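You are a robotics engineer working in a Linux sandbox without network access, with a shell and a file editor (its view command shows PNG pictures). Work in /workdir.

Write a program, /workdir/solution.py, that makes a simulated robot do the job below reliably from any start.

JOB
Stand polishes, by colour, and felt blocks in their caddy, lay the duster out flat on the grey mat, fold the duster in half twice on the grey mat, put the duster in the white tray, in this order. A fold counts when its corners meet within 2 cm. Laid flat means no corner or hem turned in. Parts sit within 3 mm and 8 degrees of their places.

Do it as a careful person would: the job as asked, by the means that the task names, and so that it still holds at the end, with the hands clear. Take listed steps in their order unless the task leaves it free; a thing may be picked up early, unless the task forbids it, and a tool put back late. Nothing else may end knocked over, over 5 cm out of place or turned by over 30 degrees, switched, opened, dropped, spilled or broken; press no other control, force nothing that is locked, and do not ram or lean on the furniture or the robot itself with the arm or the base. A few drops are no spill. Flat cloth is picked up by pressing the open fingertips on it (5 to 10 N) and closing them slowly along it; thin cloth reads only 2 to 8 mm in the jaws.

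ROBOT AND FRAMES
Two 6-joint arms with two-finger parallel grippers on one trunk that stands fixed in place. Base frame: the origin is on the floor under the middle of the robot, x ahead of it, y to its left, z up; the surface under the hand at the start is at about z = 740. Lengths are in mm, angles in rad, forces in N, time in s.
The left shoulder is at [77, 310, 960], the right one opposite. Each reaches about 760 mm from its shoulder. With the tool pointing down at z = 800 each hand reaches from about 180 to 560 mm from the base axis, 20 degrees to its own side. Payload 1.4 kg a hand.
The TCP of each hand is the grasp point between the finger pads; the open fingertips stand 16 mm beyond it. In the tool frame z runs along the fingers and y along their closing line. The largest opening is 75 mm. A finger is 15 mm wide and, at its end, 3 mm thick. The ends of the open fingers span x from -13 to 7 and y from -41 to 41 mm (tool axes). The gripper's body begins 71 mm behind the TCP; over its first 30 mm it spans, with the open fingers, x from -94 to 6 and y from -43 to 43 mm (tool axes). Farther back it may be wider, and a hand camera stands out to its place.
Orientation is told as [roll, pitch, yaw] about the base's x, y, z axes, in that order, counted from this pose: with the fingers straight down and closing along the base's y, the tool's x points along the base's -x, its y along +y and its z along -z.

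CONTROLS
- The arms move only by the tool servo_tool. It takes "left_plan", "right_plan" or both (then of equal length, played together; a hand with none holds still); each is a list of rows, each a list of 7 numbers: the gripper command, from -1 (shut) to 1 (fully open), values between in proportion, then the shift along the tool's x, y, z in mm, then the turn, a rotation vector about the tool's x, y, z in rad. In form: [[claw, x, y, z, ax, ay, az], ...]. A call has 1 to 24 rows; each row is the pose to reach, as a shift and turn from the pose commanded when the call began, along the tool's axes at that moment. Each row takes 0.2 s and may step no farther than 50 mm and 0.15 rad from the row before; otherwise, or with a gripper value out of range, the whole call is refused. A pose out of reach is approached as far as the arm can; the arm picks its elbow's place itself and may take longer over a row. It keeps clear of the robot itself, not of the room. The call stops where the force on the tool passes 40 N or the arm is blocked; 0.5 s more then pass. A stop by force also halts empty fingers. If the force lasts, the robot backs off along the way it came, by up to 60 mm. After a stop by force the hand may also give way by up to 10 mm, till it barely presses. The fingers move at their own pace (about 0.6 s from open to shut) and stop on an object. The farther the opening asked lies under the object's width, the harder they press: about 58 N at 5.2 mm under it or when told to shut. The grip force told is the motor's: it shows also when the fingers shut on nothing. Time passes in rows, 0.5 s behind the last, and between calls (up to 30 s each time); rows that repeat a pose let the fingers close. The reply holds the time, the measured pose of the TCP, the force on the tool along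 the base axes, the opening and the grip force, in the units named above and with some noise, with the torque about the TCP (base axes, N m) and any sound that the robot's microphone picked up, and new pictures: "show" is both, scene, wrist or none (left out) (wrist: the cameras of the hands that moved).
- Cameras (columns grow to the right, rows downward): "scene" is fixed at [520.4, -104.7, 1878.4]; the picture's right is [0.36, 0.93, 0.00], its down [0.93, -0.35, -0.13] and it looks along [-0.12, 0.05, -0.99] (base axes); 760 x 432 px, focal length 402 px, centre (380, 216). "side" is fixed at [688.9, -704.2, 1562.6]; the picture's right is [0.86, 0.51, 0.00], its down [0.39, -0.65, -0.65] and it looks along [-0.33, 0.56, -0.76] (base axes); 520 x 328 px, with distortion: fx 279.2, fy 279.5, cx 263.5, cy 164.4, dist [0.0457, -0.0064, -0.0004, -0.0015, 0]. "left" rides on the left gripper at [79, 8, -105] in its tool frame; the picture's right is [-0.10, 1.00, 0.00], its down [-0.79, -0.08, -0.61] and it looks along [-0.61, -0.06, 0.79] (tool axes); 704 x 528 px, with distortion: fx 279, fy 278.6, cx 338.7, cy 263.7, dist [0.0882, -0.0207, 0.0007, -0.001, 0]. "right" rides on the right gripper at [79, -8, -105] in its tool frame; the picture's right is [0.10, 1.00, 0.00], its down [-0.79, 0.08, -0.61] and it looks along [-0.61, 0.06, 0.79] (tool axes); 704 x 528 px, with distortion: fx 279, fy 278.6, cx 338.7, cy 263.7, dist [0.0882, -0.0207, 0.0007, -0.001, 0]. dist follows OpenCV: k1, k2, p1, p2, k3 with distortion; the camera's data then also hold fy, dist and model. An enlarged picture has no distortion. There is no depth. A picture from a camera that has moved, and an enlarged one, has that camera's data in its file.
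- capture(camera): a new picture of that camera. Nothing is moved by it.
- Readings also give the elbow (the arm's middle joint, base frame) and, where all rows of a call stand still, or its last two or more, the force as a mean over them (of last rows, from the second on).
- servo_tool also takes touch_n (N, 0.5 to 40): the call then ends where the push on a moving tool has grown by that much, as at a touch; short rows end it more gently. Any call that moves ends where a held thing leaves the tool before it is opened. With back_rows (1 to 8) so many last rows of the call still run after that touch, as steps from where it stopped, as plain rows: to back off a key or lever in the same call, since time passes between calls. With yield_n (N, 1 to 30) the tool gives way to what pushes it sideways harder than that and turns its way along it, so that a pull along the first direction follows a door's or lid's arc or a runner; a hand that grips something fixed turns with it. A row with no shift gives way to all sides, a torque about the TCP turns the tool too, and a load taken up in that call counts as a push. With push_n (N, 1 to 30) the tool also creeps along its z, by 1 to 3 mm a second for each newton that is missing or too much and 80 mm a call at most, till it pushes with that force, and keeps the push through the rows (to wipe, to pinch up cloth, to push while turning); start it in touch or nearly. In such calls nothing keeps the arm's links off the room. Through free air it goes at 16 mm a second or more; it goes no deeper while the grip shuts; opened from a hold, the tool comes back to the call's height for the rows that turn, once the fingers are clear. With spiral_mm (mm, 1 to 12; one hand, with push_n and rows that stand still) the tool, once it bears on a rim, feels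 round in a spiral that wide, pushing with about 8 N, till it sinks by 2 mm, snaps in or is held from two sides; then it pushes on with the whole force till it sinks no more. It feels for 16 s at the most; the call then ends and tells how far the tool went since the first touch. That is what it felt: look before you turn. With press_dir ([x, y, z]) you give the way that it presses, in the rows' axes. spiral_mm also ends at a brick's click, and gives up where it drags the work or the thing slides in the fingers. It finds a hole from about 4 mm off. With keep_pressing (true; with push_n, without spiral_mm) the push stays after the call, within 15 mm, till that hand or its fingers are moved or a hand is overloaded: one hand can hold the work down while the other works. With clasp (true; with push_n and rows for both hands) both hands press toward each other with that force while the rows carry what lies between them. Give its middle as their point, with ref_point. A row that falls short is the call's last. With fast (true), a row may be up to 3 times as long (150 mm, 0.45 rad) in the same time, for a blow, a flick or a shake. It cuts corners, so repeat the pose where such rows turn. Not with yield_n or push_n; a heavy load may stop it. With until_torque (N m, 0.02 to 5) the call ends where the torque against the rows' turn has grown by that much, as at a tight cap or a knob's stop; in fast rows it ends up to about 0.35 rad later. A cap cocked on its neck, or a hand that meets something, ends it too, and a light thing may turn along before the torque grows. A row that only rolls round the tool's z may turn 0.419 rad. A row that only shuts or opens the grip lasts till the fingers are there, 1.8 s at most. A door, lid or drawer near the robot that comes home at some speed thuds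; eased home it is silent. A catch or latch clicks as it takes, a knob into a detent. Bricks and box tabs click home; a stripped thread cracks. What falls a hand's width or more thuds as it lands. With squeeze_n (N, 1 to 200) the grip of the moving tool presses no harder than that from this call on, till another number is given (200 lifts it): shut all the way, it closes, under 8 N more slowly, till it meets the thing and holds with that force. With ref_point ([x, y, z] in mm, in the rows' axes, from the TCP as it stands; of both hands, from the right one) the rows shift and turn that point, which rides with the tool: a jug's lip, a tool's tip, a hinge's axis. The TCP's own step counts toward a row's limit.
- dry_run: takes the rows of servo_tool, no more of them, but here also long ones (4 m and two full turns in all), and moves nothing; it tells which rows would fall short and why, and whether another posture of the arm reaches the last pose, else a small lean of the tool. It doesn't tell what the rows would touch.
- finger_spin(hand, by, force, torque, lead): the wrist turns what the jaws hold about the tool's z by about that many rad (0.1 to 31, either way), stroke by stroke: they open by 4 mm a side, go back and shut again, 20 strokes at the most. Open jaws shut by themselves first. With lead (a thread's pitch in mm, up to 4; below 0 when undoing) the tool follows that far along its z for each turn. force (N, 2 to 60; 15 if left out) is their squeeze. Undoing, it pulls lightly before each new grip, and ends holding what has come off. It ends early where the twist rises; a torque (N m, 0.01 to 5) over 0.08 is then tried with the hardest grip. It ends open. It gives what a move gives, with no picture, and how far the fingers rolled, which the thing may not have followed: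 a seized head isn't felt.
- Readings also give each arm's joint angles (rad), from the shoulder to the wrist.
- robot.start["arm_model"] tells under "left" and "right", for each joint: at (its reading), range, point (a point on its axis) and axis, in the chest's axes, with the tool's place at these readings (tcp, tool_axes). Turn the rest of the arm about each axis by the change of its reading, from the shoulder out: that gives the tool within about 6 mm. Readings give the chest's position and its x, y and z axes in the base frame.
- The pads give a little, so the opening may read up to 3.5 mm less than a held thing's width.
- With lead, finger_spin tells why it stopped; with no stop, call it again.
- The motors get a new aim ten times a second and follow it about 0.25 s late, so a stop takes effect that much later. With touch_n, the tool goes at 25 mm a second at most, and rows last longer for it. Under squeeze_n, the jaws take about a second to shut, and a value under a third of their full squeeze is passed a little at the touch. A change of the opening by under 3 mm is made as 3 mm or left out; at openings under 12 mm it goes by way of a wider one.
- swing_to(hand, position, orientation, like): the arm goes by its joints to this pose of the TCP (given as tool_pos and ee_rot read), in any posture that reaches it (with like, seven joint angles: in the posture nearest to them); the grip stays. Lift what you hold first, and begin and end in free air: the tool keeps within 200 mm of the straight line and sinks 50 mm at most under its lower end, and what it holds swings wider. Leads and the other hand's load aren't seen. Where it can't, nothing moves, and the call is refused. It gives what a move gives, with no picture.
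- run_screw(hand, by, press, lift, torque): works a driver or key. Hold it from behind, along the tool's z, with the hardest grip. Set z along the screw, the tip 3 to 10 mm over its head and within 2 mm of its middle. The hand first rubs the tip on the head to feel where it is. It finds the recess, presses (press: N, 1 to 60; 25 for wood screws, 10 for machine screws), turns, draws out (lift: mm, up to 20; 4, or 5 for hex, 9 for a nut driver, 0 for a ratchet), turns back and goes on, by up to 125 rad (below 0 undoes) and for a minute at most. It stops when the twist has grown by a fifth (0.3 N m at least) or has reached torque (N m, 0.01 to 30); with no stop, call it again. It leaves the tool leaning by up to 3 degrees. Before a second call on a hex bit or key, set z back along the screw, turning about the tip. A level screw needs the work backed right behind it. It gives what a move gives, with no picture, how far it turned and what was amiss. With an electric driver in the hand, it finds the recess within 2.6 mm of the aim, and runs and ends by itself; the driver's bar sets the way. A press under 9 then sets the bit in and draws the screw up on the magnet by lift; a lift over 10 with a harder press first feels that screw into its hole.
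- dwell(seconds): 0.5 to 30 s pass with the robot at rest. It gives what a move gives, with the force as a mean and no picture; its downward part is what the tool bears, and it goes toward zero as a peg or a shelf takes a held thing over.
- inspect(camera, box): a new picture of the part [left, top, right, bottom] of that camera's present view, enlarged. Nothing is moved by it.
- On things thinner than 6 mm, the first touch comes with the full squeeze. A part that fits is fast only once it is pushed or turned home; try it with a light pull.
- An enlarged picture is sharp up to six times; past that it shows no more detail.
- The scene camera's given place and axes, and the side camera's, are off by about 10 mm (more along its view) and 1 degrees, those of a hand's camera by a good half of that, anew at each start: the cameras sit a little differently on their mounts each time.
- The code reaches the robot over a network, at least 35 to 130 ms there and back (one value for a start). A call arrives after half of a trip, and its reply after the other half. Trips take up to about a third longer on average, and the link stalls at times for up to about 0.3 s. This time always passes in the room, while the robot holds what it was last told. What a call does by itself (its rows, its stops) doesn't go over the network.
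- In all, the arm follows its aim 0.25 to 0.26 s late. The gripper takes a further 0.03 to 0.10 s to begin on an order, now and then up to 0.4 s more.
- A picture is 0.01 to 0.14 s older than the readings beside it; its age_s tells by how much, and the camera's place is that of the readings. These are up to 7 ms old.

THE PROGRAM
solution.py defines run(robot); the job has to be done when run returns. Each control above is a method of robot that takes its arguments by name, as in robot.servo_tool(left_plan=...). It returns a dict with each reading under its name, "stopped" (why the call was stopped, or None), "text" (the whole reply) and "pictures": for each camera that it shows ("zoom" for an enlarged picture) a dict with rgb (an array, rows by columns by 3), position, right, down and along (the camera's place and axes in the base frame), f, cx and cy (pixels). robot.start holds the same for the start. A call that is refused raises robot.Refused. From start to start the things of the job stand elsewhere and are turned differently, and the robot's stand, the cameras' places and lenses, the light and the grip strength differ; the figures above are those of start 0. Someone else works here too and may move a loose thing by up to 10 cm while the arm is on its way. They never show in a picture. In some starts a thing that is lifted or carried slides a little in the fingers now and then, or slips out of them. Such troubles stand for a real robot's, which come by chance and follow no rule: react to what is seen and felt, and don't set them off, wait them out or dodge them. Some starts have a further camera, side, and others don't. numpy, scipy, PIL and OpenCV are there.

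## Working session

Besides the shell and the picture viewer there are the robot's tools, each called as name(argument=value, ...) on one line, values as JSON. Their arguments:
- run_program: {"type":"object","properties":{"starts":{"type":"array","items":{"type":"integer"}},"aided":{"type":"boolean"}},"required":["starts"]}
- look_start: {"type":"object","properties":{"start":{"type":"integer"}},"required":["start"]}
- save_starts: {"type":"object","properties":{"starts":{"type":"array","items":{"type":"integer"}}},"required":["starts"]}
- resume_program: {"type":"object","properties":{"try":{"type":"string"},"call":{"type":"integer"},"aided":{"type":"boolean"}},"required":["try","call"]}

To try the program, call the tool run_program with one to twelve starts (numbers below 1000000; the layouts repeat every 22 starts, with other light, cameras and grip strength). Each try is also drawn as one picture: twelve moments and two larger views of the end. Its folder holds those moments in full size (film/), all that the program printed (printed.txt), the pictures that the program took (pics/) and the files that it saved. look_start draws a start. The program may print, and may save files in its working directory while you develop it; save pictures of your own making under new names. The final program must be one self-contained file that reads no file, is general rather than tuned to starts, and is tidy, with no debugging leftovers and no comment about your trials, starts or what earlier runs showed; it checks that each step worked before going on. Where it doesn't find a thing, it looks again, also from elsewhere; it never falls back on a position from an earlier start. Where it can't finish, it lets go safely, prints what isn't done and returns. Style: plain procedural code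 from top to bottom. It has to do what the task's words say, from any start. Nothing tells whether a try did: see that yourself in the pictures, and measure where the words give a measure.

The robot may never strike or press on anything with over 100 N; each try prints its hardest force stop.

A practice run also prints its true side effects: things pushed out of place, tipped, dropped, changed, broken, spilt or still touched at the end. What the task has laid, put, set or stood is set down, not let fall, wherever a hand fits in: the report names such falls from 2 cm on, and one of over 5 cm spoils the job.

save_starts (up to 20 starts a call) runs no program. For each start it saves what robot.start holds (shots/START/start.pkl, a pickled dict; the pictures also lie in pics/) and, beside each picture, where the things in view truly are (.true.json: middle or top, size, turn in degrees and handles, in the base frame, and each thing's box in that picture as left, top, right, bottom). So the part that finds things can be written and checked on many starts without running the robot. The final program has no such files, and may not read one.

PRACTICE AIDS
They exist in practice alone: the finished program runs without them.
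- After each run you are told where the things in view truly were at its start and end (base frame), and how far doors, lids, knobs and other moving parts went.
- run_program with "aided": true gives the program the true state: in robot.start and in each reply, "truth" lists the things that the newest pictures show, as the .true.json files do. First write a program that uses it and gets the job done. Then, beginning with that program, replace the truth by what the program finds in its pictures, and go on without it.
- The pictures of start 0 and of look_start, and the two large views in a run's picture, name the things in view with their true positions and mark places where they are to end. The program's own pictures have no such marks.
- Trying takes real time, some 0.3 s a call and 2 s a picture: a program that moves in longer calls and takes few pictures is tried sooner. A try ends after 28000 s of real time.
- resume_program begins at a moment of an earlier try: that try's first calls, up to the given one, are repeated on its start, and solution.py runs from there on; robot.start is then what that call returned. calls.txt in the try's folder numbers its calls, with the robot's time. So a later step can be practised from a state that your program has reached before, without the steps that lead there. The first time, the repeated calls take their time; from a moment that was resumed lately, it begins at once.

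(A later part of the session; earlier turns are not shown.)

```bash
cd /workdir/dev; cat src/70_duster_vision.py src/75_duster_handling.py src/80_folding.py
```

```text
# ---------------------------------------------------------------- seeing the duster

CLOTH_Z = 743.0


def yellowness(logs):
    """High on the duster; low on bench, mat, tray and robot."""
    return np.minimum(logs[..., 1] - logs[..., 2], 4 * (logs[..., 0] - logs[..., 1]) + 1.2)


def cloth_outline(view, low, high, step=1.0, z=CLOTH_Z):
    """The outline of the largest yellow patch in a rectangle, or None."""
    points = plan_grid(low, high, z, step)
    plan, seen = from_above(view, yellowness(log_colours(view)), points)
    clear = plan[seen & (plan > 0.7)]
    if len(clear) * step ** 2 < 4000:
        return None
    mask = (seen & (plan > max(0.55, 0.5 * np.median(clear)))).astype(np.uint8)
    mask = cv2.morphologyEx(mask, cv2.MORPH_OPEN, np.ones((3, 3), np.uint8))
    contour = max(cv2.findContours(mask, cv2.RETR_EXTERNAL, cv2.CHAIN_APPROX_NONE)[0], key=cv2.contourArea)[:, 0]
    outline = points[contour[:, 1], contour[:, 0], :2]
    return outline if area_of(outline) > 0 else outline[::-1]


def area_of(outline):
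    x, y = np.asarray(outline).T
    return (x @ np.roll(y, -1) - y @ np.roll(x, -1)) / 2


def corner_indices(outline):
    """Where along an outline the corners of the largest quadrilateral inside it lie."""
    hull = np.sort(cv2.convexHull(outline.astype(np.float32), returnPoints=False).ravel())
    points = outline[hull]
    best = (0, None)
    for i, j in itertools.combinations(range(len(hull)), 2):
        chord, offsets = points[j] - points[i], points - points[i]
        heights = chord[0] * offsets[:, 1] - chord[1] * offsets[:, 0]
        if np.ptp(heights) > best[0]:
            best = (np.ptp(heights), [i, j, heights.argmin(), heights.argmax()])
    return np.sort(hull[best[1]])


def describe_cloth(outline):
    """Corners and sides of an outline, counter-clockwise from the near right corner."""
    marks = corner_indices(outline)
    marks = np.roll(marks, -outline[marks].sum(1).argmin())
    sides = [np.roll(outline, -a, axis=0)[:(b - a) % len(outline) + 1] for a, b in zip(marks, np.roll(marks, -1))]
    return {"outline": outline, "corners": outline[marks], "sides": sides, "area": area_of(outline),
            "middle": outline[marks].mean(0)}


def see_duster():
    """Find the duster on the bench with the scene camera and describe it from close up."""
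    middle = STATE["mat"][:2, 3]
    outline = cloth_outline(scene_view(), middle + [-270, -760], middle + [380, 400], 3.0)
    if outline is None:
        return None
    low, high = outline.min(0) - 20, outline.max(0) + 20
    view = scene_view(low, high)
    outline = cloth_outline(view, low, high)
    return None if outline is None else dict(describe_cloth(outline), view=view)


def edge_at(side, distance):
    """The point of a side at a distance from its start (its end, if below zero), and the inward normal there."""
    along = (side - side[0]) @ unit(side[-1] - side[0])
    distance %= along[-1]
    point = side[np.argsort(np.abs(along - distance))[:9]].mean(0)
    return point, unit(side[-1] - side[0])[::-1] * [-1, 1]


# ---------------------------------------------------------------- handling cloth

TILTS = np.arange(0.4, 0.73, 0.04)
PINCH_FORCE = 7.0
STROKE_FORCE = 5.0


def leaned(tool, about, toward, angle):
    """The tool swung about a place, so that its fingers point more toward a level direction."""
    pivot = pose(place=about)
    return nudged(pivot, np.r_[0, 0, 0, np.cross(-UP, at(toward, 0)) * angle]) @ inverse(pivot) @ tool


def press_down(tools, force):
    """Set fingertips down on cloth from just above, and press."""
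    move({hand: [shifted(tool, UP * 12)] for hand, tool in tools.items()}, 20)
    settle({hand: reading_for(hand, shifted(tool, UP * 12)) for hand, tool in tools.items()}, 1.5, 2)
    follow({hand: [reading_for(hand, tool), pressing(hand, tool, force)] for hand, tool in tools.items()}, 8)


def hover(tools, opening):
    """Bring hands over their places, the fingers set."""
    set_jaws({hand: opening for hand in tools})
    travel({hand: raised(hand, tool, 900) for hand, tool in tools.items()})
    travel({hand: raised(hand, tool, 830) for hand, tool in tools.items()})


def pinch(tools, opening, force=PINCH_FORCE, lift=15):
    """Pinch a ridge up between the fingers and lift it a little."""
    hover(tools, opening)
    press_down(tools, force)
    set_jaws({hand: 0 for hand in tools}, int(opening / 4.5))
    move({hand: [shifted(tool, UP * lift)] for hand, tool in tools.items()}, 10)


def let_go(*hands):
    """Open the fingers where they are and draw them up out of the cloth."""
    tools = {hand: where(hand) for hand in hands}
    set_jaws({hand: 30 for hand in hands}, 4)
    move({hand: [shifted(tool, UP * 35), raised(hand, tool, tool[2, 3] + 90)] for hand, tool in tools.items()}, 15)


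def stroke_path(hand, start, end):
    """Tool poses that draw the shut fingertips from one place to another."""
    ahead = bearing_to(hand, (start + end) / 2)
    for swing in (0, 0.3, -0.3, 0.6, -0.6, 0.9, 1.2):
        for tilt in TILTS:
            path = [tip_pose(at(start + (end - start) * share, CLOTH_Z), ahead - SIDE[hand] * swing, tilt)
                    for share in (0, 0.5, 1)]
            if workable(hand, path, 0):
                return path
    return None


def stroke(paths):
    """Slide cloth along under the pressed fingertips."""
    hover({hand: path[0] for hand, path in paths.items()}, 0)
    press_down({hand: path[0] for hand, path in paths.items()}, STROKE_FORCE)
    follow({hand: [pressing(hand, tool, STROKE_FORCE) for tool in path[1:]] for hand, path in paths.items()}, 10)
    move({hand: [path[-1], shifted(path[-1], UP * 30)] for hand, path in paths.items()}, 8)


# ---------------------------------------------------------------- laying the duster out

DUSTER_SIZE = 300.0
SQUARE = np.array([[-1, -1], [1, -1], [1, 1], [-1, 1]]) * DUSTER_SIZE / 2


def on_mat(points, margin):
    return np.abs(apply(inverse(STATE["mat"]), np.c_[points, np.zeros(len(points))])[:, :2]).max() < MAT_HALF - margin


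def side_dent(side):
    """How far a side of the outline strays from the straight line between its corners."""
    along = unit(side[-1] - side[0])
    return np.abs((side - side[0]) @ [-along[1], along[0]]).max()


def lies_flat(cloth):
    corners = cloth["corners"]
    lengths = np.linalg.norm(corners - np.roll(corners, 1, axis=0), axis=1)
    diagonals = np.linalg.norm(corners[:2] - corners[2:], axis=1)
    return (lengths.min() > DUSTER_SIZE - 9 and diagonals.min() > DUSTER_SIZE * 2 ** 0.5 - 13
            and cloth["area"] > 0.955 * DUSTER_SIZE ** 2 and max(map(side_dent, cloth["sides"])) < 14)


def turn_of(corners):
    """The turn of the square that best fits four corners."""
    offsets = (corners - corners.mean(0)) @ [1, 1j]
    return np.angle(offsets @ (SQUARE @ [1, -1j]))


def drag_onto_mat(cloth):
    """Pinch the middle of the edge that faces the mat and draw the duster across."""
    middle = STATE["mat"][:2, 3]
    way = 1 if middle[1] > cloth["middle"][1] else -1
    side = cloth["sides"][1 + way]
    edge, inward = edge_at(side, np.linalg.norm(side[-1] - side[0]) / 2)
    start = edge + 22 * inward
    end = np.array([np.clip(start[0], middle[0] - 60, middle[0]), middle[1] + way * (DUSTER_SIZE / 2 - 22)])
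    for share, swing, hand, tilt in itertools.product((1, 0.75, 0.5, 0.3), (0, 0.25, 0.5), HANDS, TILTS):
        yaws = [-SIDE[hand] * (np.pi / 2 - swing) + wrapped(turn, np.pi) for turn in (heading(inward) + np.pi / 2, 0)]
        path = [tip_pose(at(start + (end - start) * share * part, CLOTH_Z), yaws[0] + (yaws[1] - yaws[0]) * part, tilt)
                for part in np.linspace(0, 1, 5)]
        if workable(hand, path, 30):
            break
    else:
        raise Unfinished("the duster lies out of reach")
    pinch({hand: path[0]}, 32)
    if width(hand) > 1.2:
        move({hand: [shifted(tool, UP * rise) for tool, rise in zip(path, (17, 17, 17, 15, 6))]}, 20)
    let_go(hand)
    park(hand)


def pull_corners(cloth):
    """Stroke a left and a right corner out to where they belong when the duster lies flat on the mat."""
    corners, middle = cloth["corners"], STATE["mat"][:2, 3] - [10, 0]
    turn = np.clip(turn_of(corners), -0.05, 0.05)
    goals = middle + np.clip(corners.mean(0) - middle, -8, 8) + 1.01 * SQUARE @ rot(UP * turn)[:2, :2].T
    outward = ((goals - corners) * SQUARE).sum(1)
    paths = {}
    for hand, choices in (("right", (0, 1)), ("left", (3, 2))):
        for k in sorted(choices, key=lambda k: -outward[k]):
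            inset = 24 * unit(unit(corners[k - 1] - corners[k]) + unit(corners[k - 3] - corners[k]))
            path = stroke_path(hand, corners[k] + inset, goals[k] - 24 * unit(SQUARE[k]))
            if path and hand not in paths:
                paths[hand] = path
    if paths:
        stroke(paths)
        park(*paths)


# ---------------------------------------------------------------- folding

# How a hanging cloth is laid down: distance still to go, and height of the fingertips.
DESCENT = [(230, 905), (215, 885), (175, 870), (115, 840), (60, 795), (25, 765), (0, 752)]


def leaning_path(hand, spots, yaw, tilt, toward, lean):
    """Poses through some spots, each leaned as near to the wish as reach and room allow; or None."""
    path = []
    for spot in spots:
        leans = sorted(np.arange(-0.6, 0.76, 0.1), key=lambda angle: abs(angle - lean))
        tools = (leaned(tip_pose(spot, yaw, tilt), spot, toward, angle) for angle in leans)
        path.append(next((tool for tool in tools if workable(hand, [tool], 30)), None))
        if path[-1] is None:
            return None
    return path


def fold_path(hand, start, end, yaw, tilt, trailing):
    """Poses that lift a pinched ridge till the cloth hangs, then lay it down trailing; or None."""
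    for stretch in (1.0, 0.9, 0.8):
        down = [at(end + trailing * stretch * left, z) for left, z in DESCENT]
        rise = leaning_path(hand, [at(start, 800), at(start, 860), (at(start, 905) + down[0]) / 2],
                            yaw, tilt, trailing, 0.1)
        descent = leaning_path(hand, down, yaw, tilt, trailing, 0.4)
        if rise and descent:
            return rise + descent
    return None


def fold_once(cloth):
    """Pinch both ends of the middle line, let the halves hang together and lay them down."""
    corners, middle = cloth["corners"], STATE["mat"][:2, 3]
    ends = {"right": corners[:2].mean(0), "left": corners[2:].mean(0)}
    across = unit(ends["left"] - ends["right"])
    trailing = np.array([across[1], -across[0]])
    grips, paths = {}, {}
    for hand, side in (("right", cloth["sides"][0]), ("left", cloth["sides"][2])):
        inward = -SIDE[hand] * across
        start = side[np.abs((side - ends[hand]) @ trailing).argmin()] + 21 * inward
        end = start + middle - [125, 0] - cloth["middle"]
        for tilt in TILTS[1:]:
            grips[hand] = tip_pose(at(start, CLOTH_Z), heading(inward), tilt)
            if workable(hand, [grips[hand]], 36):
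                break
        paths[hand] = fold_path(hand, start, end, heading(inward), tilt, trailing)
    pinch(grips, 36)
    move(paths, 15)
    let_go(*HANDS)
    park(*HANDS)


def fold_again(cloth, inset=75, opening=60, least_tilt=1):
    corners, middle = cloth["corners"], STATE["mat"][:2, 3]
    hem, crease = corners[1:3].mean(0), corners[[0, 3]].mean(0)
    ahead = unit(corners[2] + corners[3] - corners[0] - corners[1])[::-1] * [1, -1]
    trailing = np.array([-ahead[1], ahead[0]])
    start = cloth["middle"] + ahead * ((hem - cloth["middle"]) @ ahead - inset)
    end = start - trailing * 150
    for tilt, hand in itertools.product(TILTS[least_tilt:], sorted(HANDS, key=lambda hand: -SIDE[hand] * (middle[1] - 45))):
        grip = tip_pose(at(start, CLOTH_Z + 1), heading(ahead), tilt)
        path = workable(hand, [grip], opening) and fold_path(hand, start, end, heading(ahead), tilt, trailing)
        if path:
            break
    pinch({hand: grip}, opening)
    return hand, path
```

```bash
cd /workdir/dev; cat e2.py e3.py; cat devutil.py; cat ../solution.py
```

```text
from exp import *
def sliding_paths(hand,spots):
    for swing in (0,.4,-.4,.8,-.8,1.2,-1.2):
        path=[]
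        for p in spots:
            tools=(tip_pose(at(p,CLOTH_Z+1),bearing_to(hand,p)-SIDE[hand]*swing,t) for t in (.55,.65,.45,.72,.35,.25))
            path.append(next((T for T in tools if workable(hand,[T],0)),None))
            if path[-1] is None: break
        else: yield swing,path
def plan_turn(d,along=120,across=50,ex=-15):
    m=STATE['mat'][:2,3];c=d['corners']
    u=unit(c[2]+c[3]-c[0]-c[1]);n=np.array([u[1],-u[0]]);total=-heading(u)
    goal=np.array([m[0]+ex,np.clip(55,m[1]-70,m[1]+70)]);best=None
    P={}
    for h in HANDS:
        r=SIDE[h]*(u*along-n*across)
        P[h]=list(sliding_paths(h,[d['middle']+(goal-d['middle'])*[min(1,s*2.5),s**3]+rot(UP*total*s)[:2,:2]@r for s in np.linspace(0,1,9)]))
    opts=[(min(min(gap_between_arms({'left':a[k],'right':b[k]},0) for k in (6,8)),70)-12*(abs(sa)+abs(sb)),sa,sb,a,b) for sa,a in P['left'] for sb,b in P['right']]
    return max(opts,key=lambda o:o[0]) if opts else [len(P[h]) for h in HANDS]
def turn3(force=5,**k):
    d=see_duster();sc,sa,sb,a,b=plan_turn(d,**k);log('turn',round(sc),sa,sb);P={'left':a,'right':b}
    hover({h:P[h][0] for h in HANDS},0);press_down({h:P[h][0] for h in HANDS},force)
    follow({h:[pressing(h,T,force) for T in P[h][1:]] for h in HANDS},10)
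    move({h:[P[h][-1],shifted(P[h][-1],UP*30)] for h in HANDS},8);park(*HANDS);msnap('turned');log('T',errs());log(cloth_text(see_duster()))
def tipxy(h,tilt=.62): return apply(where(h),tip_point(tilt))[:2]
def rollof(h): 
    y=where(h)[:3,1];return np.degrees(y[2]*np.sign(y[0]))
def mirror(p,a,b):
    n=unit(b-a)[::-1]*[1,-1];return p-2*((p-a)@n)*n
REC=[]
def ptrial2(op=44,force=6,opl=50,ins=18,insl=20,rate=4.5,final=False,tilt=.62,endx=-110,level=False,bias={'left':0,'right':0}):
    m=STATE['mat'][:2,3];d=see_duster();c=d['corners'];c0=corners()[:,:2]
    tr=unit(c[1]-c[0]);across=np.array([-tr[1],tr[0]]);mids={'right':c[:2].mean(0),'left':.6*c[:2].mean(0)+.4*c[2:].mean(0)}
    G={};P={};O={'left':opl,'right':op};S={}
    for h,side in (('right',d['sides'][0]),('left',d['sides'][2])):
        inw=-SIDE[h]*across;st=S[h]=side[np.abs((side-mids[h])@tr-bias[h]).argmin()]+inw*(ins if h=='right' else insl)
        G[h]=best_tilt(h,at(st,744),heading(inw),tilt,O[h],.5,.76)
    set_jaws(O);travel({h:raised(h,shifted(G[h],at(SIDE[h]*across*40,0)),900) for h in HANDS});travel({h:raised(h,shifted(G[h],at(SIDE[h]*across*10,0)),830) for h in HANDS})
    press_down(G,force)
    r0=[rollof(h) for h in HANDS]
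    if level:
        for _ in range(2):
            play({h:[leaned(ARMS[h]['command'],apply(read_pose(h),[0,0,16]),tr,-np.radians(rollof(h)))] for h in HANDS})
    r1=[rollof(h) for h in HANDS];t0={h:tipxy(h) for h in HANDS};w0=[width(h) for h in HANDS]
    for h in HANDS: set_jaws({h:0},int(op/rate))
    t1={h:tipxy(h) for h in HANDS};r2=[rollof(h) for h in HANDS]
    v=scene_view(d['outline'].min(0)-25,d['outline'].max(0)+25);c1=tb()
    far=np.argsort(-c0[:,0]);B=[i for i in far if i in (0,1)];T=[i for i in far if i in (2,3)]
    g=(c1-c0)@tr
    pe=[c1[X[0]]-mirror(c1[X[1]],t1['left'],t1['right']) for X in (B,T)]
    txt='PT W %.1f %.1f roll %s %s tip0 %s tip1 %s gB %s gT %s pred %s'%(width('left'),width('right'),np.array(r0),np.array(r1),np.array([(t0[h]-S[h])@tr for h in HANDS]),np.array([(t1[h]-S[h])@tr for h in HANDS]),g[B].round(),g[T].round(),np.round(pe).astype(int).tolist())
    rec=dict(view=v,before=d,c0=c0,c1=c1,t0=t0,t1=t1,S=S,r=[r0,r1,r2],w=[w0,[width(h) for h in HANDS]],tools={h:where(h) for h in HANDS},B=B,T=T,m=m,tr=tr);REC.append(rec)
    ok=2.3<width('right')<6.5 and width('left')>1.5
    if ok and (final==1 or final==2 and np.abs(pe).max()<8):
        for h in HANDS: P[h]=fold_path(h,S[h],S[h]+[m[0]+endx-d['middle'][0],0],heading(-SIDE[h]*across),tilt,tr)
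        move({h:[shifted(G[h],UP*15)] for h in HANDS},10);move(P,15);rec['down']=tb();let_go(*HANDS);final=True
    else:
        final=False;set_jaws({h:O[h]+6 for h in HANDS},8);move({h:[shifted(G[h],UP*40)] for h in HANDS},10)
    move({h:[shifted(where(h),at(SIDE[h]*across*60,20))] for h in HANDS});park(*HANDS)
    e=rec['end']=tb();rec['final']=final
    log(txt,'B-T',np.round([e[B[0]]-e[T[0]],e[B[1]]-e[T[1]]]).astype(int).tolist())
    if final: msnap('fold2');log('F2 down',I([rec['down'][X[0]]-rec['down'][X[1]] for X in (B,T)]),'got',np.round([e[X[0]]-e[X[1]] for X in (B,T)]).astype(int).tolist(),'max %.1f'%max(np.linalg.norm(a-b) for a in e for b in e));save('fold2')
    pickle.dump(REC,open('rec.pkl','wb'))
    return final
def bulge(side):
    return (side[len(side)*2//5:len(side)*3//5].mean(0)-side[0])@(unit(side[-1]-side[0])[::-1]*[1,-1])
def plan1(cloth,way,far=50,inset=8,wish=.55):
    corners,middle=cloth['corners'],STATE['mat'][:2,3]
    ends={'right':corners[:2].mean(0),'left':corners[2:].mean(0)}
    across=unit(ends['left']-ends['right']);trailing=-way*np.array([across[1],-across[0]])
    grips,paths={},{}
    for hand,side in (('right',cloth['sides'][0]),('left',cloth['sides'][2])):
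        inward=-SIDE[hand]*across
        start=side[np.argsort(np.abs((side-ends[hand])@trailing))[:7]].mean(0)+inset*inward
        end=start+middle+[far if way>0 else -125,0]-cloth['middle']
        grips[hand]=best_tilt(hand,at(start,CLOTH_Z),heading(inward),wish,36,.4,.76)
        for tilt in (wish,.65,.72,.45):
            paths[hand]=fold_path(hand,start,end,heading(inward),tilt,trailing)
            if paths[hand]: break
    return grips,paths
def fold1c():
    d=see_duster();way=1 if bulge(d['sides'][1])>bulge(d['sides'][3]) else -1
    G,P=plan1(d,way);c0=corners();hover(G,36);press_down(G,7);F=[STATE['reply'][h+'_force'][2] for h in HANDS];t0=[tipxy(h)-apply(G[h],[7,0,16])[:2] for h in HANDS]
    set_jaws({h:0 for h in HANDS},8);tb();g=(corners()-c0)[:,0];move({h:[shifted(G[h],UP*15)] for h in HANDS},10)
    log('W1',way,[width(h) for h in HANDS],'F',F,'tip',np.round(t0).astype(int).tolist(),'g',g.round());move(P,15);let_go(*HANDS);park(*HANDS);msnap('fold1');log('F1',errs())
    STATE['open']='left' if way>0 else 'right'
def fold2c(op=40,opc=40,force=6,ins=6.5,insc=20,tilt=.62,endx=-110,order='S',share=.3,look=False):
    m=STATE['mat'][:2,3];d=see_duster();c=d['corners'];c0=corners()[:,:2]
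    o=STATE['open'];oc=c[:2] if o=='right' else c[:1:-1];cc=c[2:] if o=='right' else c[:2]
    tr=unit(oc[1]-oc[0]);across=np.array([-tr[1],tr[0]])
    G={};P={};S={};O={h:op if h==o else opc for h in HANDS}
    for h,side in (('right',d['sides'][0]),('left',d['sides'][2])):
        mid=oc.mean(0)+(h!=o)*share*(cc.mean(0)-oc.mean(0))
        inw=-SIDE[h]*across;st=S[h]=side[np.argsort(np.abs((side-mid)@tr))[:7]].mean(0)+inw*(ins if h==o else insc)
        G[h]=best_tilt(h,at(st,743 if h==o else 744),heading(inw),tilt,O[h],.5,.76)
        P[h]=fold_path(h,st,st+[m[0]+endx-d['middle'][0],0],heading(inw),tilt,tr)
    set_jaws(O);travel({h:raised(h,shifted(G[h],at(SIDE[h]*across*40,0)),900) for h in HANDS});travel({h:raised(h,shifted(G[h],at(SIDE[h]*across*10,0)),830) for h in HANDS})
    press_down(G,force)
    r0=[rollof(h) for h in HANDS];t0={h:tipxy(h) for h in HANDS}
    for hs in {'S':[HANDS],'O':[[o],[h for h in HANDS if h!=o]],'C':[[h for h in HANDS if h!=o],[o]]}[order]: set_jaws({h:0 for h in hs},9)
    t1={h:tipxy(h) for h in HANDS};w=[width(h) for h in HANDS]
    v=scene_view(d['outline'].min(0)-25,d['outline'].max(0)+25);c1=tb()
    far=np.argsort(-c0[:,0]);lo=(2,3) if o=='left' else (0,1);B=[i for i in far if i in lo];T=[i for i in far if i not in lo]
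    g=(c1-c0)@tr;I=lambda x:np.round(x).astype(int).tolist()
    log('PT0 B-T',I([c0[B[0]]-c0[T[0]],c0[B[1]]-c0[T[1]]]),'W',w,'roll',np.array(r0),'tip0',I([t0[h]-S[h] for h in HANDS]),'tip1',I([(t1[h]-S[h])@tr for h in HANDS]),'gB',I(g[B]),'gT',I(g[T]),'pred',I([c1[X[0]]-mirror(c1[X[1]],t1['left'],t1['right']) for X in (B,T)]))
    rec=dict(view=v,before=d,c0=c0,c1=c1,t0=t0,t1=t1,S=S,w=w,tools={h:where(h) for h in HANDS},B=B,T=T,m=m,tr=tr)
    move({h:[shifted(G[h],UP*15)] for h in HANDS},10)
    if look: zsnap('up',o);STATE['wc']=None;zsnap('upc',[h for h in HANDS if h!=o][0]);STATE['wc']=None
    move(P,15);rec['down']=tb();w=[width(h) for h in HANDS];let_go(*HANDS)
    move({h:[shifted(where(h),at(SIDE[h]*across*60,20))] for h in HANDS});park(*HANDS)
    msnap('fold2');e=rec['end']=corners()[:,:2];pickle.dump(rec,open('rec.pkl','wb'))
    log('F2 down',I([rec['down'][X[0]]-rec['down'][X[1]] for X in (B,T)]),'got',I([e[X[0]]-e[X[1]] for X in (B,T)]),'B-T',I([e[B[0]]-e[T[0]],e[B[1]]-e[T[1]]]),w,'max %.1f'%max(np.linalg.norm(a-b) for a in e for b in e));save('fold2')
def fold2d(s,op=40,opc=40,force=6,fc=6,ins=6.5,insc=20,tilt=.62,tc=.62,endx=-110,order='S',share=.3,kind='along',bias=3,spread=0,rollin=0,look=True):
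    m=STATE['mat'][:2,3];d=see_duster();c=d['corners'];c0=corners()[:,:2]
    o=STATE['open'];k=[h for h in HANDS if h!=o][0];oc=c[:2] if o=='right' else c[:1:-1];cc=c[2:] if o=='right' else c[:2]
    tr=unit(oc[1]-oc[0]);across=np.array([-tr[1],tr[0]])
    G={};G1={};P={};S={};O={o:op,k:opc};F={o:force,k:fc}
    for h,side in (('right',d['sides'][0]),('left',d['sides'][2])):
        mid=oc.mean(0)+(h!=o)*share*(cc.mean(0)-oc.mean(0))+tr*bias
        inw=-SIDE[h]*across;st=S[h]=side[np.argsort(np.abs((side-mid)@tr))[:7]].mean(0)+inw*(ins if h==o else insc)
        en=st+[m[0]+endx-d['middle'][0],0]
        if h==k and kind=='across':
            c_=at(st-inw*opc/2,744.3);G[h]=leaned(best_tilt(h,c_,heading(tr),tc,opc,.2,.76),c_,inw,-.02);G1[h]=shifted(G[h],at(inw*(opc/2-1),0))
            P[h]=fold_path(h,st-inw*spread,en-inw*spread,heading(tr),.3,tr)
            P[h]=[leaned(T,apply(T,[0,0,16]),inw,rollin*min(1,(i+1)/3)) for i,T in enumerate(P[h])]
        else:
            t=tilt if h==o else tc
            G[h]=G1[h]=best_tilt(h,at(st,743 if h==o else 744),heading(inw),t,O[h],.3,.76)
            P[h]=fold_path(h,st-inw*spread*(h==k),en-inw*spread*(h==k),heading(inw),t,tr)
    log('gap',round(gap_between_arms(G,40)),[round(gap_between_arms({h:P[h][i] for h in HANDS},0)) for i in (3,9)])
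    set_jaws(O);travel({h:raised(h,shifted(G[h],at(SIDE[h]*across*40,0)),900) for h in HANDS});travel({h:raised(h,shifted(G[h],at(SIDE[h]*across*10,0)),830) for h in HANDS})
    press_down(G,force)
    if fc!=force: follow({k:[pressing(k,G[k],fc)]},8)
    for hs in {'S':[HANDS],'O':[[o],[k]],'C':[[k],[o]]}[order]:
        n=int(max(O[h] for h in hs)/4.5);u=np.r_[np.linspace(0,1,n+1)[1:],1]
        play({h:[blend(pressing(h,G[h],F[h]),pressing(h,G1[h],F[h]),x) for x in u] for h in hs},{h:O[h]*(1-u) for h in hs})
    t1={h:tipxy(h) for h in HANDS};w=[width(h) for h in HANDS];c1=tb()
    far=np.argsort(-c0[:,0]);lo=(2,3) if o=='left' else (0,1);B=[i for i in far if i in lo];T=[i for i in far if i not in lo]
    g=(c1-c0)@tr;I=lambda x:np.round(x).astype(int).tolist()
    log('PT W',w,'gB',I(g[B]),'gT',I(g[T]),'pred',I([c1[X[0]]-mirror(c1[X[1]],t1['left'],t1['right']) for X in (B,T)]))
    move({h:[shifted(G1[h],UP*15)] for h in HANDS},10)
    if look: zsnap('upc',k);STATE['wc']=None
    move({h:P[h][:4] for h in HANDS},15);tb();z=corners()[:,2]
    if look: zsnap('hang',k);STATE['wc']=None
    move({h:P[h][4:] for h in HANDS},15);w=[width(h) for h in HANDS]
    if look: zsnap('down',k);STATE['wc']=None
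    let_go(*HANDS)
    move({h:[shifted(where(h),at(SIDE[h]*across*60,20))] for h in HANDS});park(*HANDS)
    msnap('fold2');e=corners()[:,:2]
    log('F2 hang',I([z[X[0]]-z[X[1]] for X in (B,T)]),'got',I([e[X[0]]-e[X[1]] for X in (B,T)]),w,'max %.1f'%max(np.linalg.norm(a-b) for a in e for b in e));save('fold2')
from p1 import *
I=lambda x:np.round(x).astype(int).tolist()
def spread(): e=corners()[:,:2];return max(np.linalg.norm(a-b) for a in e for b in e)
def fold2e(op=64,opc=64,force=8,ins=18,insc=15,tilt=.62,way=1,order='S',bias=0,look=True,pull=0):
    m=STATE['mat'][:2,3];d=see_duster();c=d['corners'];c0=corners()[:,:2]
    o=STATE['open'];k=[h for h in HANDS if h!=o][0];oc=c[:2] if o=='right' else c[:1:-1];cc=c[2:] if o=='right' else c[:2]
    ax=unit(oc[1]-oc[0]);across=np.array([-ax[1],ax[0]]);tr=-way*ax
    G={};P={};S={};O={o:op,k:opc}
    for dy in (-70,-40,-10,20,50):
      for h,side in (('right',d['sides'][0]),('left',d['sides'][2])):
        mid=oc.mean(0)+(h!=o)*.3*(cc.mean(0)-oc.mean(0))+ax*bias
        inw=-SIDE[h]*across;st=S[h]=side[np.argsort(np.abs((side-mid)@ax))[:7]].mean(0)+inw*(ins if h==o else insc)
        en=st+m+[15 if way>0 else -110,dy]-d['middle']
        G[h]=best_tilt(h,at(st,744),heading(inw),tilt,O[h],.3,.76)
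        P[h]=fold_path(h,st-inw*pull,en-inw*pull,heading(inw),tilt,tr)
      if all(P.values()): break
    set_jaws(O);travel({h:raised(h,shifted(G[h],at(SIDE[h]*across*40,0)),900) for h in HANDS});travel({h:raised(h,shifted(G[h],at(SIDE[h]*across*10,0)),830) for h in HANDS})
    press_down(G,force)
    for hs in {'S':[HANDS],'O':[[o],[k]],'C':[[k],[o]]}[order]: set_jaws({h:0 for h in hs},int(max(O[h] for h in hs)/4.5))
    t1={h:tipxy(h) for h in HANDS};w=[width(h) for h in HANDS];c1=tb()
    far=np.argsort(-c0[:,0]);lo=(2,3) if o=='left' else (0,1);B=[i for i in far if i in lo];T=[i for i in far if i not in lo]
    g=(c1-c0)@ax
    log('PT dy',dy,'B-T',I([c0[B[0]]-c0[T[0]],c0[B[1]]-c0[T[1]]]),'W',w,'gB',I(g[B]),'gT',I(g[T]),'pred',I([c1[X[0]]-mirror(c1[X[1]],t1['left'],t1['right']) for X in (B,T)]))
    move({h:[shifted(G[h],UP*15)] for h in HANDS},10)
    move({h:P[h][:4] for h in HANDS},15);tb();z=corners()[:,2]
    if look: wsnap('hang',k)
    move({h:P[h][4:] for h in HANDS},15);w=[width(h) for h in HANDS];e0=tb()
    let_go(*HANDS)
    move({h:[shifted(where(h),at(SIDE[h]*across*60,20))] for h in HANDS});park(*HANDS)
    csnap('fold2');e=corners()[:,:2]
    log('F2 hang',I([z[X[0]]-z[X[1]] for X in (B,T)]),'down',I([e0[X[0]]-e0[X[1]] for X in (B,T)]),'got',I([e[X[0]]-e[X[1]] for X in (B,T)]),'B-T',I(e[B[0]]-e[T[0]]),w,'max %.1f'%spread());save('fold2')
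def csnap(name,r=125):
    tb();c=to_w(STATE['robot'].truth['duster']['centre'])[:2];v=scene_view(c-r,c+r)
    im=from_above(v,v['rgb'],plan_grid(c-r,c+r,745,r/125*.85))[0][...,::-1].copy()
    for p in corners(): cv2.circle(im,tuple(np.round((p[:2]-c+r)[::-1]/(r/125*.85)).astype(int).tolist()),2,(255,0,0),-1)
    SN[0]+=1;cv2.imwrite('s%02d_%s.png'%(SN[0],name),im)
def true_tray():
    t=STATE['robot'].truth['white tray'];return to_w(t['top'])[:2],wrapped(np.radians(t['yaw'])+yaw_of(STATE['mat']),np.pi/2)
def transfer(op=64,s=42,force=8,high=50,back=25):
    h='right';d=see_duster();c=d['corners'];ty,yaw=true_tray();u=unit(c[1]-c[3]);v=direction(yaw-np.pi/4)
    st=c[1]-u*s;L=np.linalg.norm(c[1]-c[3]);G=best_tilt(h,at(st,746),heading(u),.45,op,.2,.76)
    en=ty+v*(L/2-s-back);rim=ty-v*141
    hover({h:G},op);press_down({h:G},force);set_jaws({h:0},int(op/4.5));w=width(h);move({h:[shifted(G,UP*12)]},10)
    log('TR W',w,width(h),'spread %.1f'%(tb() is None or spread()))
    pts=[(st+u*15,765),((st+u*15+rim-v*45)/2,775),(rim-v*45,765+high*.8),(rim,765+high),((rim+en)/2,765+high),(en-v*15,785),(en,770)]
    path=[best_tilt(h,at(p,z),heading(u)+wrapped(heading(v)-heading(u))*min(1,i/2),.5,0,.2,1.0) for i,(p,z) in enumerate(pts)]
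    move({h:path[:4]},12);csnap('rim',170);move({h:path[4:]},12);log('TR in',width(h),'spread %.1f'%(tb() is None or spread()))
    move({h:[best_tilt(h,at(en,754),heading(v),.5,0,.2,1.0)]},6);set_jaws({h:45},6);move({h:[shifted(where(h),UP*45-at(v*25,0))]},12);park(h)
    csnap('tray',150);t2=true_tray();log('TR end spread %.1f'%spread(),I(corners()-at(t2[0],744)),'tray moved',I(t2[0]-ty),STATE['robot'].truth['duster']['top_z']);save('tray')
def corner_grip(h,corner,inward,s,op):
    """tool for a pinch on the diagonal, s from the corner"""
    p=corner+inward*s;b=bearing_to(h,p);ys=[heading(inward)+k*np.pi/2 for k in range(4)]
    for y in sorted(ys,key=lambda y:abs(wrapped(y-b))):
        for t in (.5,.6,.4,.7,.3):
            T=tip_pose(at(p,CLOTH_Z),y,t)
            if workable(h,[T,shifted(T,UP*40)],op): return T,y,t
def shake(side,s=32,op=32,top=1050):
    m=STATE['mat'][:2,3];d=see_duster();c=d['corners'];ks={'right':0,'left':3} if side==3 else {'right':1,'left':2};way=-1 if side==3 else 1
    G={};P={};E={}
    for h,k in ks.items():
        inw=unit(unit(c[k-1]-c[k])+unit(c[k-3]-c[k]));G[h],y,t=corner_grip(h,c[k],inw,s,op);st=c[k]+inw*s
        en=m-[10,0]+SQUARE[k]-unit(SQUARE[k])*(s+2);y+=wrapped(heading(-SQUARE[k])-heading(inw));tr=np.array([-way,0.])
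        spots=[at(st,790),at(st+tr*60,880),at(en+tr*200,980),at(en+tr*300,top),at(en+tr*300,top+10),at(en+tr*260,1015),at(en+tr*190,960),at(en+tr*110,880),at(en+tr*50,810),at(en+tr*15,772),at(en,764)]
        P[h]=[]
        for p in spots:
            o=[leaned(tip_pose(p,y,t),p,direction(bearing_to(h,p)),a) for a in (0,.15,.3,.45,.6,.75,.9,-.15,-.3)];P[h].append(next((T for T in o if workable(h,[T],0)),None))
        E[h]=tip_pose(at(en,CLOTH_Z+1),y,t);E[h]=E[h] if workable(h,[E[h]],0) else shifted(P[h][-1],-UP*20)
    log('SH plan',side,[[T is not None for T in P[h]].count(False) for h in HANDS])
    if any(T is None for h in HANDS for T in P[h]): return
    pinch(G,op);log('SH W',[width(h) for h in HANDS])
    move({h:P[h][:5] for h in HANDS},20);STATE['robot'].dwell(seconds=.5);tb();log('SH hang',I(corners()[:,2]),[width(h) for h in HANDS]);move({h:P[h][5:] for h in HANDS},15)
    follow({h:[reading_for(h,E[h]),pressing(h,E[h],4)] for h in HANDS},6);set_jaws({h:op+4 for h in HANDS},7);move({h:[shifted(E[h],UP*35)] for h in HANDS},10);park(*HANDS);msnap('shake');log('SH',cloth_text(see_duster()),blunt(see_duster()))
def blunt(d):
    out=[]
    for k in range(4):
        L=[]
        for side in (d['sides'][k],d['sides'][k-1][::-1]):
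            r=np.linalg.norm(side-side[0],axis=1);q=side[(r>35)&(r<90)]
            if len(q)<5: return None
            L.append((q.mean(0),np.linalg.svd(q-q.mean(0))[2][0]))
        t=np.linalg.lstsq(np.c_[L[0][1],-L[1][1]],L[1][0]-L[0][0],rcond=None)[0];x=L[0][0]+t[0]*L[0][1]
        out.append(round(float(np.linalg.norm(d['outline']-x,axis=1).min()),1))
    return out
def lay2(n=4):
    m=STATE['mat'][:2,3]
    for it in range(n+1):
        d=see_duster();log('L',cloth_text(d),blunt(d),STATE['robot'].truth['duster']['lies_open'])
        if lies_flat(d) and on_mat(d['outline'],8) and abs(turn_of(d['corners']))<.1: return True
        if it==n: return False
        if abs(d['middle'][1]-m[1])>75: drag_onto_mat(d)
        else: pull_corners(d)
import pickle,numpy as np,core,cv2,time
np.set_printoptions(linewidth=200,suppress=True,precision=1)
LIMIT=[1e9]
class Spy:
    """Counts calls, keeps the newest truth, and logs."""
    def __init__(s,robot,n=0): s.r=robot;s.n=n;s.start=robot.start;s.Refused=robot.Refused;s.truth={};s.keep(robot.start);s.f=open('dev.txt','a');s.t=robot.start.get('time_s',0)
    def keep(s,r):
        seen=set()
        for t in r.get('truth') or []:
            k=t['name']+('2' if t['name'] in seen else '');seen.add(t['name']);s.truth[k]=t
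    def __getattr__(s,name):
        def f(**kw):
            if s.t>LIMIT[0]: LIMIT[0]=1e9;raise core.Unfinished('dev time limit')
            r=getattr(s.r,name)(**kw);s.n+=1;s.keep(r);s.t=r.get('time_s',s.t)
            if r.get('stopped') or 'out of reach' in r['text'] or 'sound' in r['text']:
                log('call',s.n,name,'stopped:',r.get('stopped'),[l for l in r['text'].split('\n') if 'reach' in l or 'sound' in l])
            return r
        return f
def log(*a):
    s=core.STATE.get('robot')
    with open('dev.txt','a') as f: print('[%s %.0f]'%(getattr(s,'n','-'),getattr(s,'t',0)),*a,file=f)
def begin(robot):
    core.STATE.clear();core.ARMS.clear()
    core.STATE.update(robot=Spy(robot),reply=robot.start)
def save(name):
    S={k:v for k,v in core.STATE.items() if k!='robot'}
    pickle.dump((S,core.ARMS,core.STATE['robot'].n,core.STATE['robot'].truth),open(name+'.pkl','wb'));log('saved',name)
def load(robot,path):
    S,A,n,truth=pickle.load(open(path,'rb'))
    core.STATE.clear();core.ARMS.clear();core.STATE.update(S);core.ARMS.update(A)
    if robot is not None:
        core.STATE['robot']=Spy(robot,n);truth.update(core.STATE['robot'].truth);core.STATE['robot'].truth=truth
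def to_w(p):
    """true base frame -> the program's mat frame"""
    m=core.STATE['robot'].truth['grey mat']
    return core.apply(core.STATE['mat'],np.array(p,float)-m['top'])
def tool_text(h):
    r=core.STATE['reply'];T=core.where(h)
    return '%s tip %s w %.1f F %s lag %s'%(h,core.apply(T,[0,0,16]),core.width(h),np.array(r[h+'_force']),core.gap(core.ARMS[h]['command'],core.read_pose(h))[:3])
SN=[0]
def snap(name,low=None,high=None,hand=None):
    m=core.STATE['mat'][:2,3]
    low=m+[-270,-560] if low is None else np.array(low);high=m+[260,240] if high is None else np.array(high)
    v=core.scene_view(low,high)
    im=core.from_above(v,v['rgb'],core.plan_grid(low,high,742,1.3))[0]
    SN[0]+=1;cv2.imwrite('s%02d_%s.png'%(SN[0],name),im[...,::-1])
    d=core.STATE['robot'].truth.get('duster')
    if d: log(name,'corners',(to_w(d['own_corners'])-[m[0],m[1],742]).round().astype(int).tolist(),d['top_z'],d['lies_open'])
def wsnap(name,hand):
    v=core.hand_view(hand);SN[0]+=1;cv2.imwrite('s%02d_%s.png'%(SN[0],name),v['rgb'][:408,44:660,::-1])
def corners(): return to_w(core.STATE['robot'].truth['duster']['own_corners'])
import sys,os; sys.path.insert(0,'/workdir/dev')
from e3 import *
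def run(robot):
    cal(robot);p=pop();LIMIT[0]=420
    ok=lay2(3);msnap('laid');save('laid')
    if not ok or p.get('shake'):
        b=blunt(see_duster()) or [0]*4
        shake(p.get('shake') if ok else 3 if max(b[0],b[3])<max(b[1],b[2]) else 1);save('shaken')
        if not lay2(2): return
    fold1c();turn3();save('turned');fold2e(**p.get('f',{}));transfer(**p.get('t',{}))
```

```bash
cd /workdir/dev; cat src/40_camera.py src/33_clearance.py; sed -n 1,60p exp.py; cat showr.sh
```

```text
# ---------------------------------------------------------------- pictures

def camera_pose(picture):
    axes = np.array([picture["right"], picture["down"], picture["along"]]).T
    return pose(squared_up(axes), picture["position"])


def project(view, points, camera=None):
    """Pixels of points in a view."""
    camera = view["pose"] if camera is None else camera
    local = (np.asarray(points, float) - camera[:3, 3]) @ camera[:3, :3]
    depth = np.maximum(local[..., 2], 1e-3)
    x, y = local[..., 0] / depth, local[..., 1] / depth
    if view.get("dist") is not None:
        k1, k2, p1, p2, k3 = view["dist"]
        r = np.minimum(x * x + y * y, 3.0)
        gain = 1 + r * (k1 + r * (k2 + r * k3))
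        x, y = (x * gain + 2 * p1 * x * y + p2 * (r + 2 * x * x),
                y * gain + p1 * (r + 2 * y * y) + 2 * p2 * x * y)
    pixels = np.stack([view["cx"] + view["f"] * x, view["cy"] + view.get("fy", view["f"]) * y], -1)
    return np.clip(pixels, -1e4, 1e4)


def inside(view, pixels, margin=3):
    rows, columns = view["rgb"].shape[:2]
    return ((pixels >= margin) & (pixels < [columns - 1 - margin, rows - 1 - margin])).all(-1)


def sample(image, pixels):
    return map_coordinates(image, [pixels[..., 1], pixels[..., 0]], order=1, mode="nearest")


def log_colours(view, blur=0.7):
    return np.log(gaussian_filter(view["rgb"].astype(np.float32), (blur, blur, 0)) + 4)


def greenness(logs):
    return logs[..., 1] - 0.3 * logs[..., 0] - 0.7 * logs[..., 2]


def plan_grid(low, high, z, step):
    """Points of a level rectangle; rows run along x, columns along y."""
    x, y = np.meshgrid(np.arange(low[0], high[0], step), np.arange(low[1], high[1], step), indexing="ij")
    return np.stack([x, y, np.full_like(x, z, dtype=float)], -1)


def from_above(view, image, points):
    """A view's image redrawn on a grid of points, and where the view holds them."""
    pixels = project(view, points).astype(np.float32)
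    plan = cv2.remap(image, pixels[..., 0], pixels[..., 1], cv2.INTER_LINEAR, borderMode=cv2.BORDER_REPLICATE)
    return plan, inside(view, pixels, 1)


def scene_view(low=None, high=None, top=MAT_Z):
    """A picture from the scene camera, enlarged to a rectangle of the bench if one is given."""
    if low is None:
        picture = STATE["robot"].capture(camera="scene")["pictures"]["scene"]
    else:
        whole = STATE["scene"]
        pixels = project(whole, list(itertools.product((low[0], high[0]), (low[1], high[1]), (BENCH_Z, top))))
        size = np.array(whole["rgb"].shape[1::-1])
        first = np.clip(np.floor(pixels.min(0)), 0, size - 24)
        last = np.clip(np.ceil(pixels.max(0)), first + 24, size)
        picture = STATE["robot"].inspect(camera="scene", box=[int(v) for v in (*first, *last)])["pictures"]["zoom"]
    return dict(picture, pose=STATE["scene"]["pose"])


def hand_view(hand):
    """A picture from a hand's camera, with the camera's calibrated pose."""
    picture = STATE["robot"].capture(camera=hand)["pictures"][hand]
    q = read_joints(hand)
    return dict(picture, pose=true_pose(hand, q) @ ARMS[hand]["mount"], joints=q, hand=hand)


def clear_of_gripper(view, pixels):
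    """Which pixels of a view lie in the picture and off the hand's own outline."""
    free = inside(view, pixels, 5)
    if "hand" in view:
        half = width(view["hand"]) / 2
        mask = np.zeros(view["rgb"].shape[:2], np.uint8)
        fingers = [[(x, s * (half + y), z) for x, y, z in FINGER_HULL] for s in (1, -1)]
        for hull in [*fingers, PALM_HULL]:
            outline = project(view, hull, ARMS[view["hand"]]["mount"])
            cv2.fillConvexPoly(mask, cv2.convexHull(np.round(outline).astype(np.int32)), 1)
        mask[int(project(view, PALM_HULL, ARMS[view["hand"]]["mount"])[:, 1].max()):] = 1
        free[free] = mask[pixels[free][:, 1].astype(int), pixels[free][:, 0].astype(int)] == 0
    return free


def find_edges(view, image, points, along, toward, reach, ridge=False):
    """Seek, across each piece of a projected line, the strongest rise (or ridge).

    A rise counts in the direction toward. Returns the points that could be
    sought, the pixels found, the normals in the picture and the strengths.
    """
    pixels = project(view, points)
    keep = clear_of_gripper(view, pixels)
    points, pixels = points[keep], pixels[keep]
    tangent = project(view, points + along[keep]) - pixels
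    tangent /= np.linalg.norm(tangent, axis=1, keepdims=True) + 1e-9
    normal = np.c_[-tangent[:, 1], tangent[:, 0]]
    normal *= np.sign((normal * (project(view, points + toward[keep]) - pixels)).sum(1))[:, None]
    offsets = np.arange(-reach - 2.5, reach + 2.6, 0.5)
    line = pixels[:, None] + offsets[None, :, None] * normal[:, None]
    profile = np.mean([sample(image, line + k * tangent[:, None]) for k in (-2.5, -1.2, 0, 1.2, 2.5)], axis=0)
    if ridge:
        before, after = profile[:, :-10], profile[:, 10:]
        response = profile[:, 5:-5] - 0.5 * np.maximum(before, after) - 0.25 * (before + after)
    else:
        response = profile[:, 8:-2] - profile[:, 2:-8]
    best = response[:, 1:-1].argmax(1) + 1
    a, b, c = (response[np.arange(len(best)), best + k] for k in (-1, 0, 1))
    offset = offsets[5:-5][best] + 0.25 * np.clip((a - c) / np.minimum(a - 2 * b + c, -1e-9), -1, 1)
    return points, pixels + offset[:, None] * normal, normal, b


def robust_fit(residuals, start, prior, scale):
    """Gauss-Newton fit of a step vector; prior is its expected size about zero."""
    step = np.array(start, float)
    for _ in range(4):
        miss = residuals(step)
        nudges = np.diag(prior * 1e-3)
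        jacobian = np.stack([(residuals(step + n) - miss) / n.sum() for n in nudges], 1)
        weights = 1 / (scale * (1 + (miss / scale) ** 2)) ** 2
        hessian = jacobian.T @ (jacobian * weights[:, None]) + np.diag(prior ** -2.0)
        step -= np.linalg.solve(hessian, jacobian.T @ (weights * miss) + step / prior ** 2)
    return step, residuals(step), hessian


def fit_camera(view, seek, stages, prior):
    """Refit a view's pose to lines of known place; gives the misses and the fit's firmness."""
    start, step = view["pose"], np.zeros(6)
    for reach, scale in stages:
        points, found, normals = seek(reach)
        step, miss, hessian = robust_fit(
            lambda s: ((project(view, points, nudged(start, s)) - found) * normals).sum(1), step, prior, scale)
        view["pose"] = nudged(start, step)
    return miss, hessian


def strong(findings):
    """Join results of find_edges, each with its least strength."""
    kept = [[part[found[3] > least] for part in found[:3]] for found, least in findings]
    return [np.concatenate(parts) for parts in zip(*kept)]


# ---------------------------------------------------------------- clearance

def block(place, yaw, half, top, radius=0.0, bottom=BENCH_Z):
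    """An upright obstacle: a rectangle, grown by a radius."""
    return np.array([place[0], place[1], yaw, half[0], half[1], radius, bottom, top], float)


def hand_spheres(hand, opening):
    """The hand as balls (x, y, z, radius) in its tool frame."""
    finger = [(x, r - 0.5, z, r) for z, r, xs in ((13, 3, (-6, 0, 5)), (3, 4.5, (-13, -5, 3)), (-8, 6, (-21, -10, 1)),
                                                 (-22, 9, (-34, -18, -2)), (-42, 13, (-58, -32, -5)),
                                                 (-58, 15, (-83, -45, -6))) for x in xs]
    balls = [(x, side * (opening / 2 + y), z, r) for x, y, z, r in finger for side in (1, -1)]
    balls += [(x, y, -80, 17) for x in (-80, -45, -10) for y in (-30, 0, 30)]
    balls += [(-45, 0, -115, 34), (-45, 0, -175, 42), (5, 0, -122, 14), (40, 0, -122, 14),
              (86, 8 * SIDE[hand], -118, 24)]
    return np.array(balls, float)


def room(balls, tool, obstacles):
    """The least gap between balls that ride on a tool and some obstacles."""
    centres = apply(tool, balls[:, :3])
    x, y, yaw, half_x, half_y, radius, bottom, top = np.array(obstacles).T[:, :, None]
    local = (centres[:, 0] - x + 1j * (centres[:, 1] - y)) * np.exp(-1j * yaw)
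    aside = box_distance(np.abs(local.real) - half_x, np.abs(local.imag) - half_y) - radius
    above = np.maximum(bottom - centres[:, 2], centres[:, 2] - top)
    return (box_distance(aside, above) - balls[:, 3]).min()


def box_distance(a, b):
    """Signed distance from a box, given how far a point lies beyond two of its faces."""
    return np.hypot(np.maximum(a, 0), np.maximum(b, 0)) + np.minimum(np.maximum(a, b), 0)


def bench_block():
    return block((0, 0), 0, (2000, 2000), BENCH_Z, bottom=0)


def fixtures():
    """The robot's own trunk and shoulders, and the walls beyond the bench's left and far edges."""
    middle = STATE["mat"][:2, 3]
    return [block((0, 0), 0, (175, 420), 895), block((0, 0), 0, (125, 370), 1050),
            block(middle + [0, 750], 0, (900, 100), 2000), block(middle + [460, 0], 0, (100, 900), 2000)]


def workable(hand, tools, opening):
    """Whether a hand reaches all these poses and stays clear of what stands about."""
    obstacles = fixtures() + STATE.get("standing", [])
    return all(room(hand_spheres(hand, opening), tool, obstacles) > 10 and in_reach(hand, tool) for tool in tools)


def arm_spheres(hand, tool, opening):
    """A hand and its forearm as balls (x, y, z, radius) in the room."""
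    balls, points = hand_spheres(hand, opening), chain(hand, joints_for(hand, tool)[0])[1]
    forearm = [[*points[3] + (points[2] - points[3]) * share, 48] for share in np.linspace(0, 1, 8)]
    return np.vstack([np.c_[apply(tool, balls[:, :3]), balls[:, 3]], forearm])


def gap_between_arms(tools, opening):
    a, b = (arm_spheres(hand, tools[hand], opening) for hand in HANDS)
    return (np.linalg.norm(a[:, None, :3] - b[None, :, :3], axis=2) - a[:, None, 3] - b[None, :, 3]).min()


def bearing_to(hand, place):
    return heading(np.asarray(place)[:2] - ARMS[hand]["points"][0, :2])


import core
from core import *
from devutil import *
KP=[]
def keepkp(h):
    r=STATE['reply'];q=read_joints(h);qc=ideal_joints(h,ARMS[h]['command'],q)[0];T,P,A=chain(h,q)
    tau=np.cross(A,T[:3,3]-P)@np.array(r[h+'_force'])/1000+A@np.array(r[h+'_wrist_torque'])
    log('kp',h,(q-qc)*1000,tau*10)
def pinch0(G,opening=32,force=7,rows=8,z=743,name='',above=True):
    """G: hand -> (xy,yaw,tilt)"""
    T={h:tip_pose(at(g[0],z),g[1],g[2]) for h,g in G.items()}
    set_jaws({h:opening for h in G})
    travel({h:raised(h,T[h],T[h][2,3]+90) for h in G})
    move({h:[shifted(T[h],UP*12)] for h in G},20)
    settle({h:reading_for(h,shifted(T[h],UP*12)) for h in G},1.5,2)
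    follow({h:[reading_for(h,T[h]),pressing(h,T[h],force)] for h in G},8)
    for h in G: log(tool_text(h),'want',G[h][0]);keepkp(h)
    set_jaws({h:0 for h in G},rows)
    for h in G: log(tool_text(h))
    move({h:[shifted(T[h],UP*15)] for h in G},10)
    for h in G:
        log(tool_text(h))
        if name: wsnap(name,h)
def release(G,opening=36,force=3,z=744,rows=6,name=''):
    T={h:tip_pose(at(g[0],z),g[1],g[2]) for h,g in G.items()}
    if force: follow({h:[reading_for(h,T[h]),pressing(h,T[h],force)] for h in G},8)
    else: move({h:[T[h]] for h in G},8)
    for h in G:
        log('rel',tool_text(h),'want',G[h][0])
        if name: wsnap(name,h)
    set_jaws({h:opening for h in G},rows)
    move({h:[shifted(T[h],UP*30),raised(h,T[h],T[h][2,3]+100)] for h in G},15)
def arc(G0,G1,height,z0=758,z1=752,n=12,speed=15):
    P={}
    for h in G0:
        a,b=G0[h],G1[h];P[h]=[]
        for s in np.linspace(0,1,n+1)[1:]:
            u=(1-np.cos(np.pi*s))/2*.5+s*.5
            xy=a[0]+(b[0]-a[0])*u
            P[h].append(tip_pose(at(xy,z0+(z1-z0)*u+height*np.sin(np.pi*s)**.8),a[1]+(b[1]-a[1])*u,a[2]+(b[2]-a[2])*u))
    move(P,speed)
def cal(robot):
    begin(robot)
    for h in HANDS: set_up_arm(h)
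    park(*HANDS)
    calibrate_scene_camera()
    for h in HANDS: calibrate_arm(h)
    save('cal')
def msnap(name):
    m=STATE['mat'][:2,3];snap(name,m+[-240,-240],m+[220,240])
def zsnap(name,hand,w=70):
    v=STATE['scene'];a=ARMS[hand]
    c=STATE.get('wc') or hand_view(hand);STATE['wc']=c
    u=project(c,[0,0,10],a['mount'])
    r=STATE['robot'].inspect(camera=hand,box=[int(u[0]-w*1.33),int(u[1]-w*1.2),int(u[0]+w*1.33),int(u[1]+w*.8)])
    SN[0]+=1;im=r['pictures']['zoom']['rgb'][...,::-1]
    cv2.imwrite('s%02d_%s.png'%(SN[0],name),cv2.resize(np.clip((im/255.)**.75*255,0,255).astype('uint8'),(400,300),interpolation=cv2.INTER_AREA))
def epinch(G,depth=22,opening=32,force=7,rows=8,z=743,name='',follow_in=1.0,lift=15,roll=0,verbose=True):
    """G: hand -> (edge point, inward unit, yaw, tilt): inner finger stands depth inside the edge"""
    T={};T1={}
# usage: showr.sh n 'grep-pattern' 'picture-regex' cols scale [cut]: the newest n runs
cd /workdir; rm -f out/a.png; date; ds=$(ls runs | sort -V | tail -$1); shift
for d in $ds; do echo == $d; grep -E "$1" runs/$d/dev.txt | cut -d']' -f2- | cut -c1-${5:-130}; tail -3 runs/$d/printed.txt | cut -c1-200; done; cd dev; python3 - "$2" $3 $4 $ds <<'P'
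import sys,glob,re
from mont import *
fs=[f for r in sys.argv[4:] for f in sorted(glob.glob('/workdir/runs/'+r+'/s[0-9]*.png')) if re.search(sys.argv[1],f.split('/')[-1])]
if fs: mont([cv2.imread(f) for f in fs],int(sys.argv[2]),'/workdir/out/a.png',float(sys.argv[3]),[f.split('/')[-2].replace('_start',':')+' '+f.split('/')[-1][4:-4] for f in fs])
P
```

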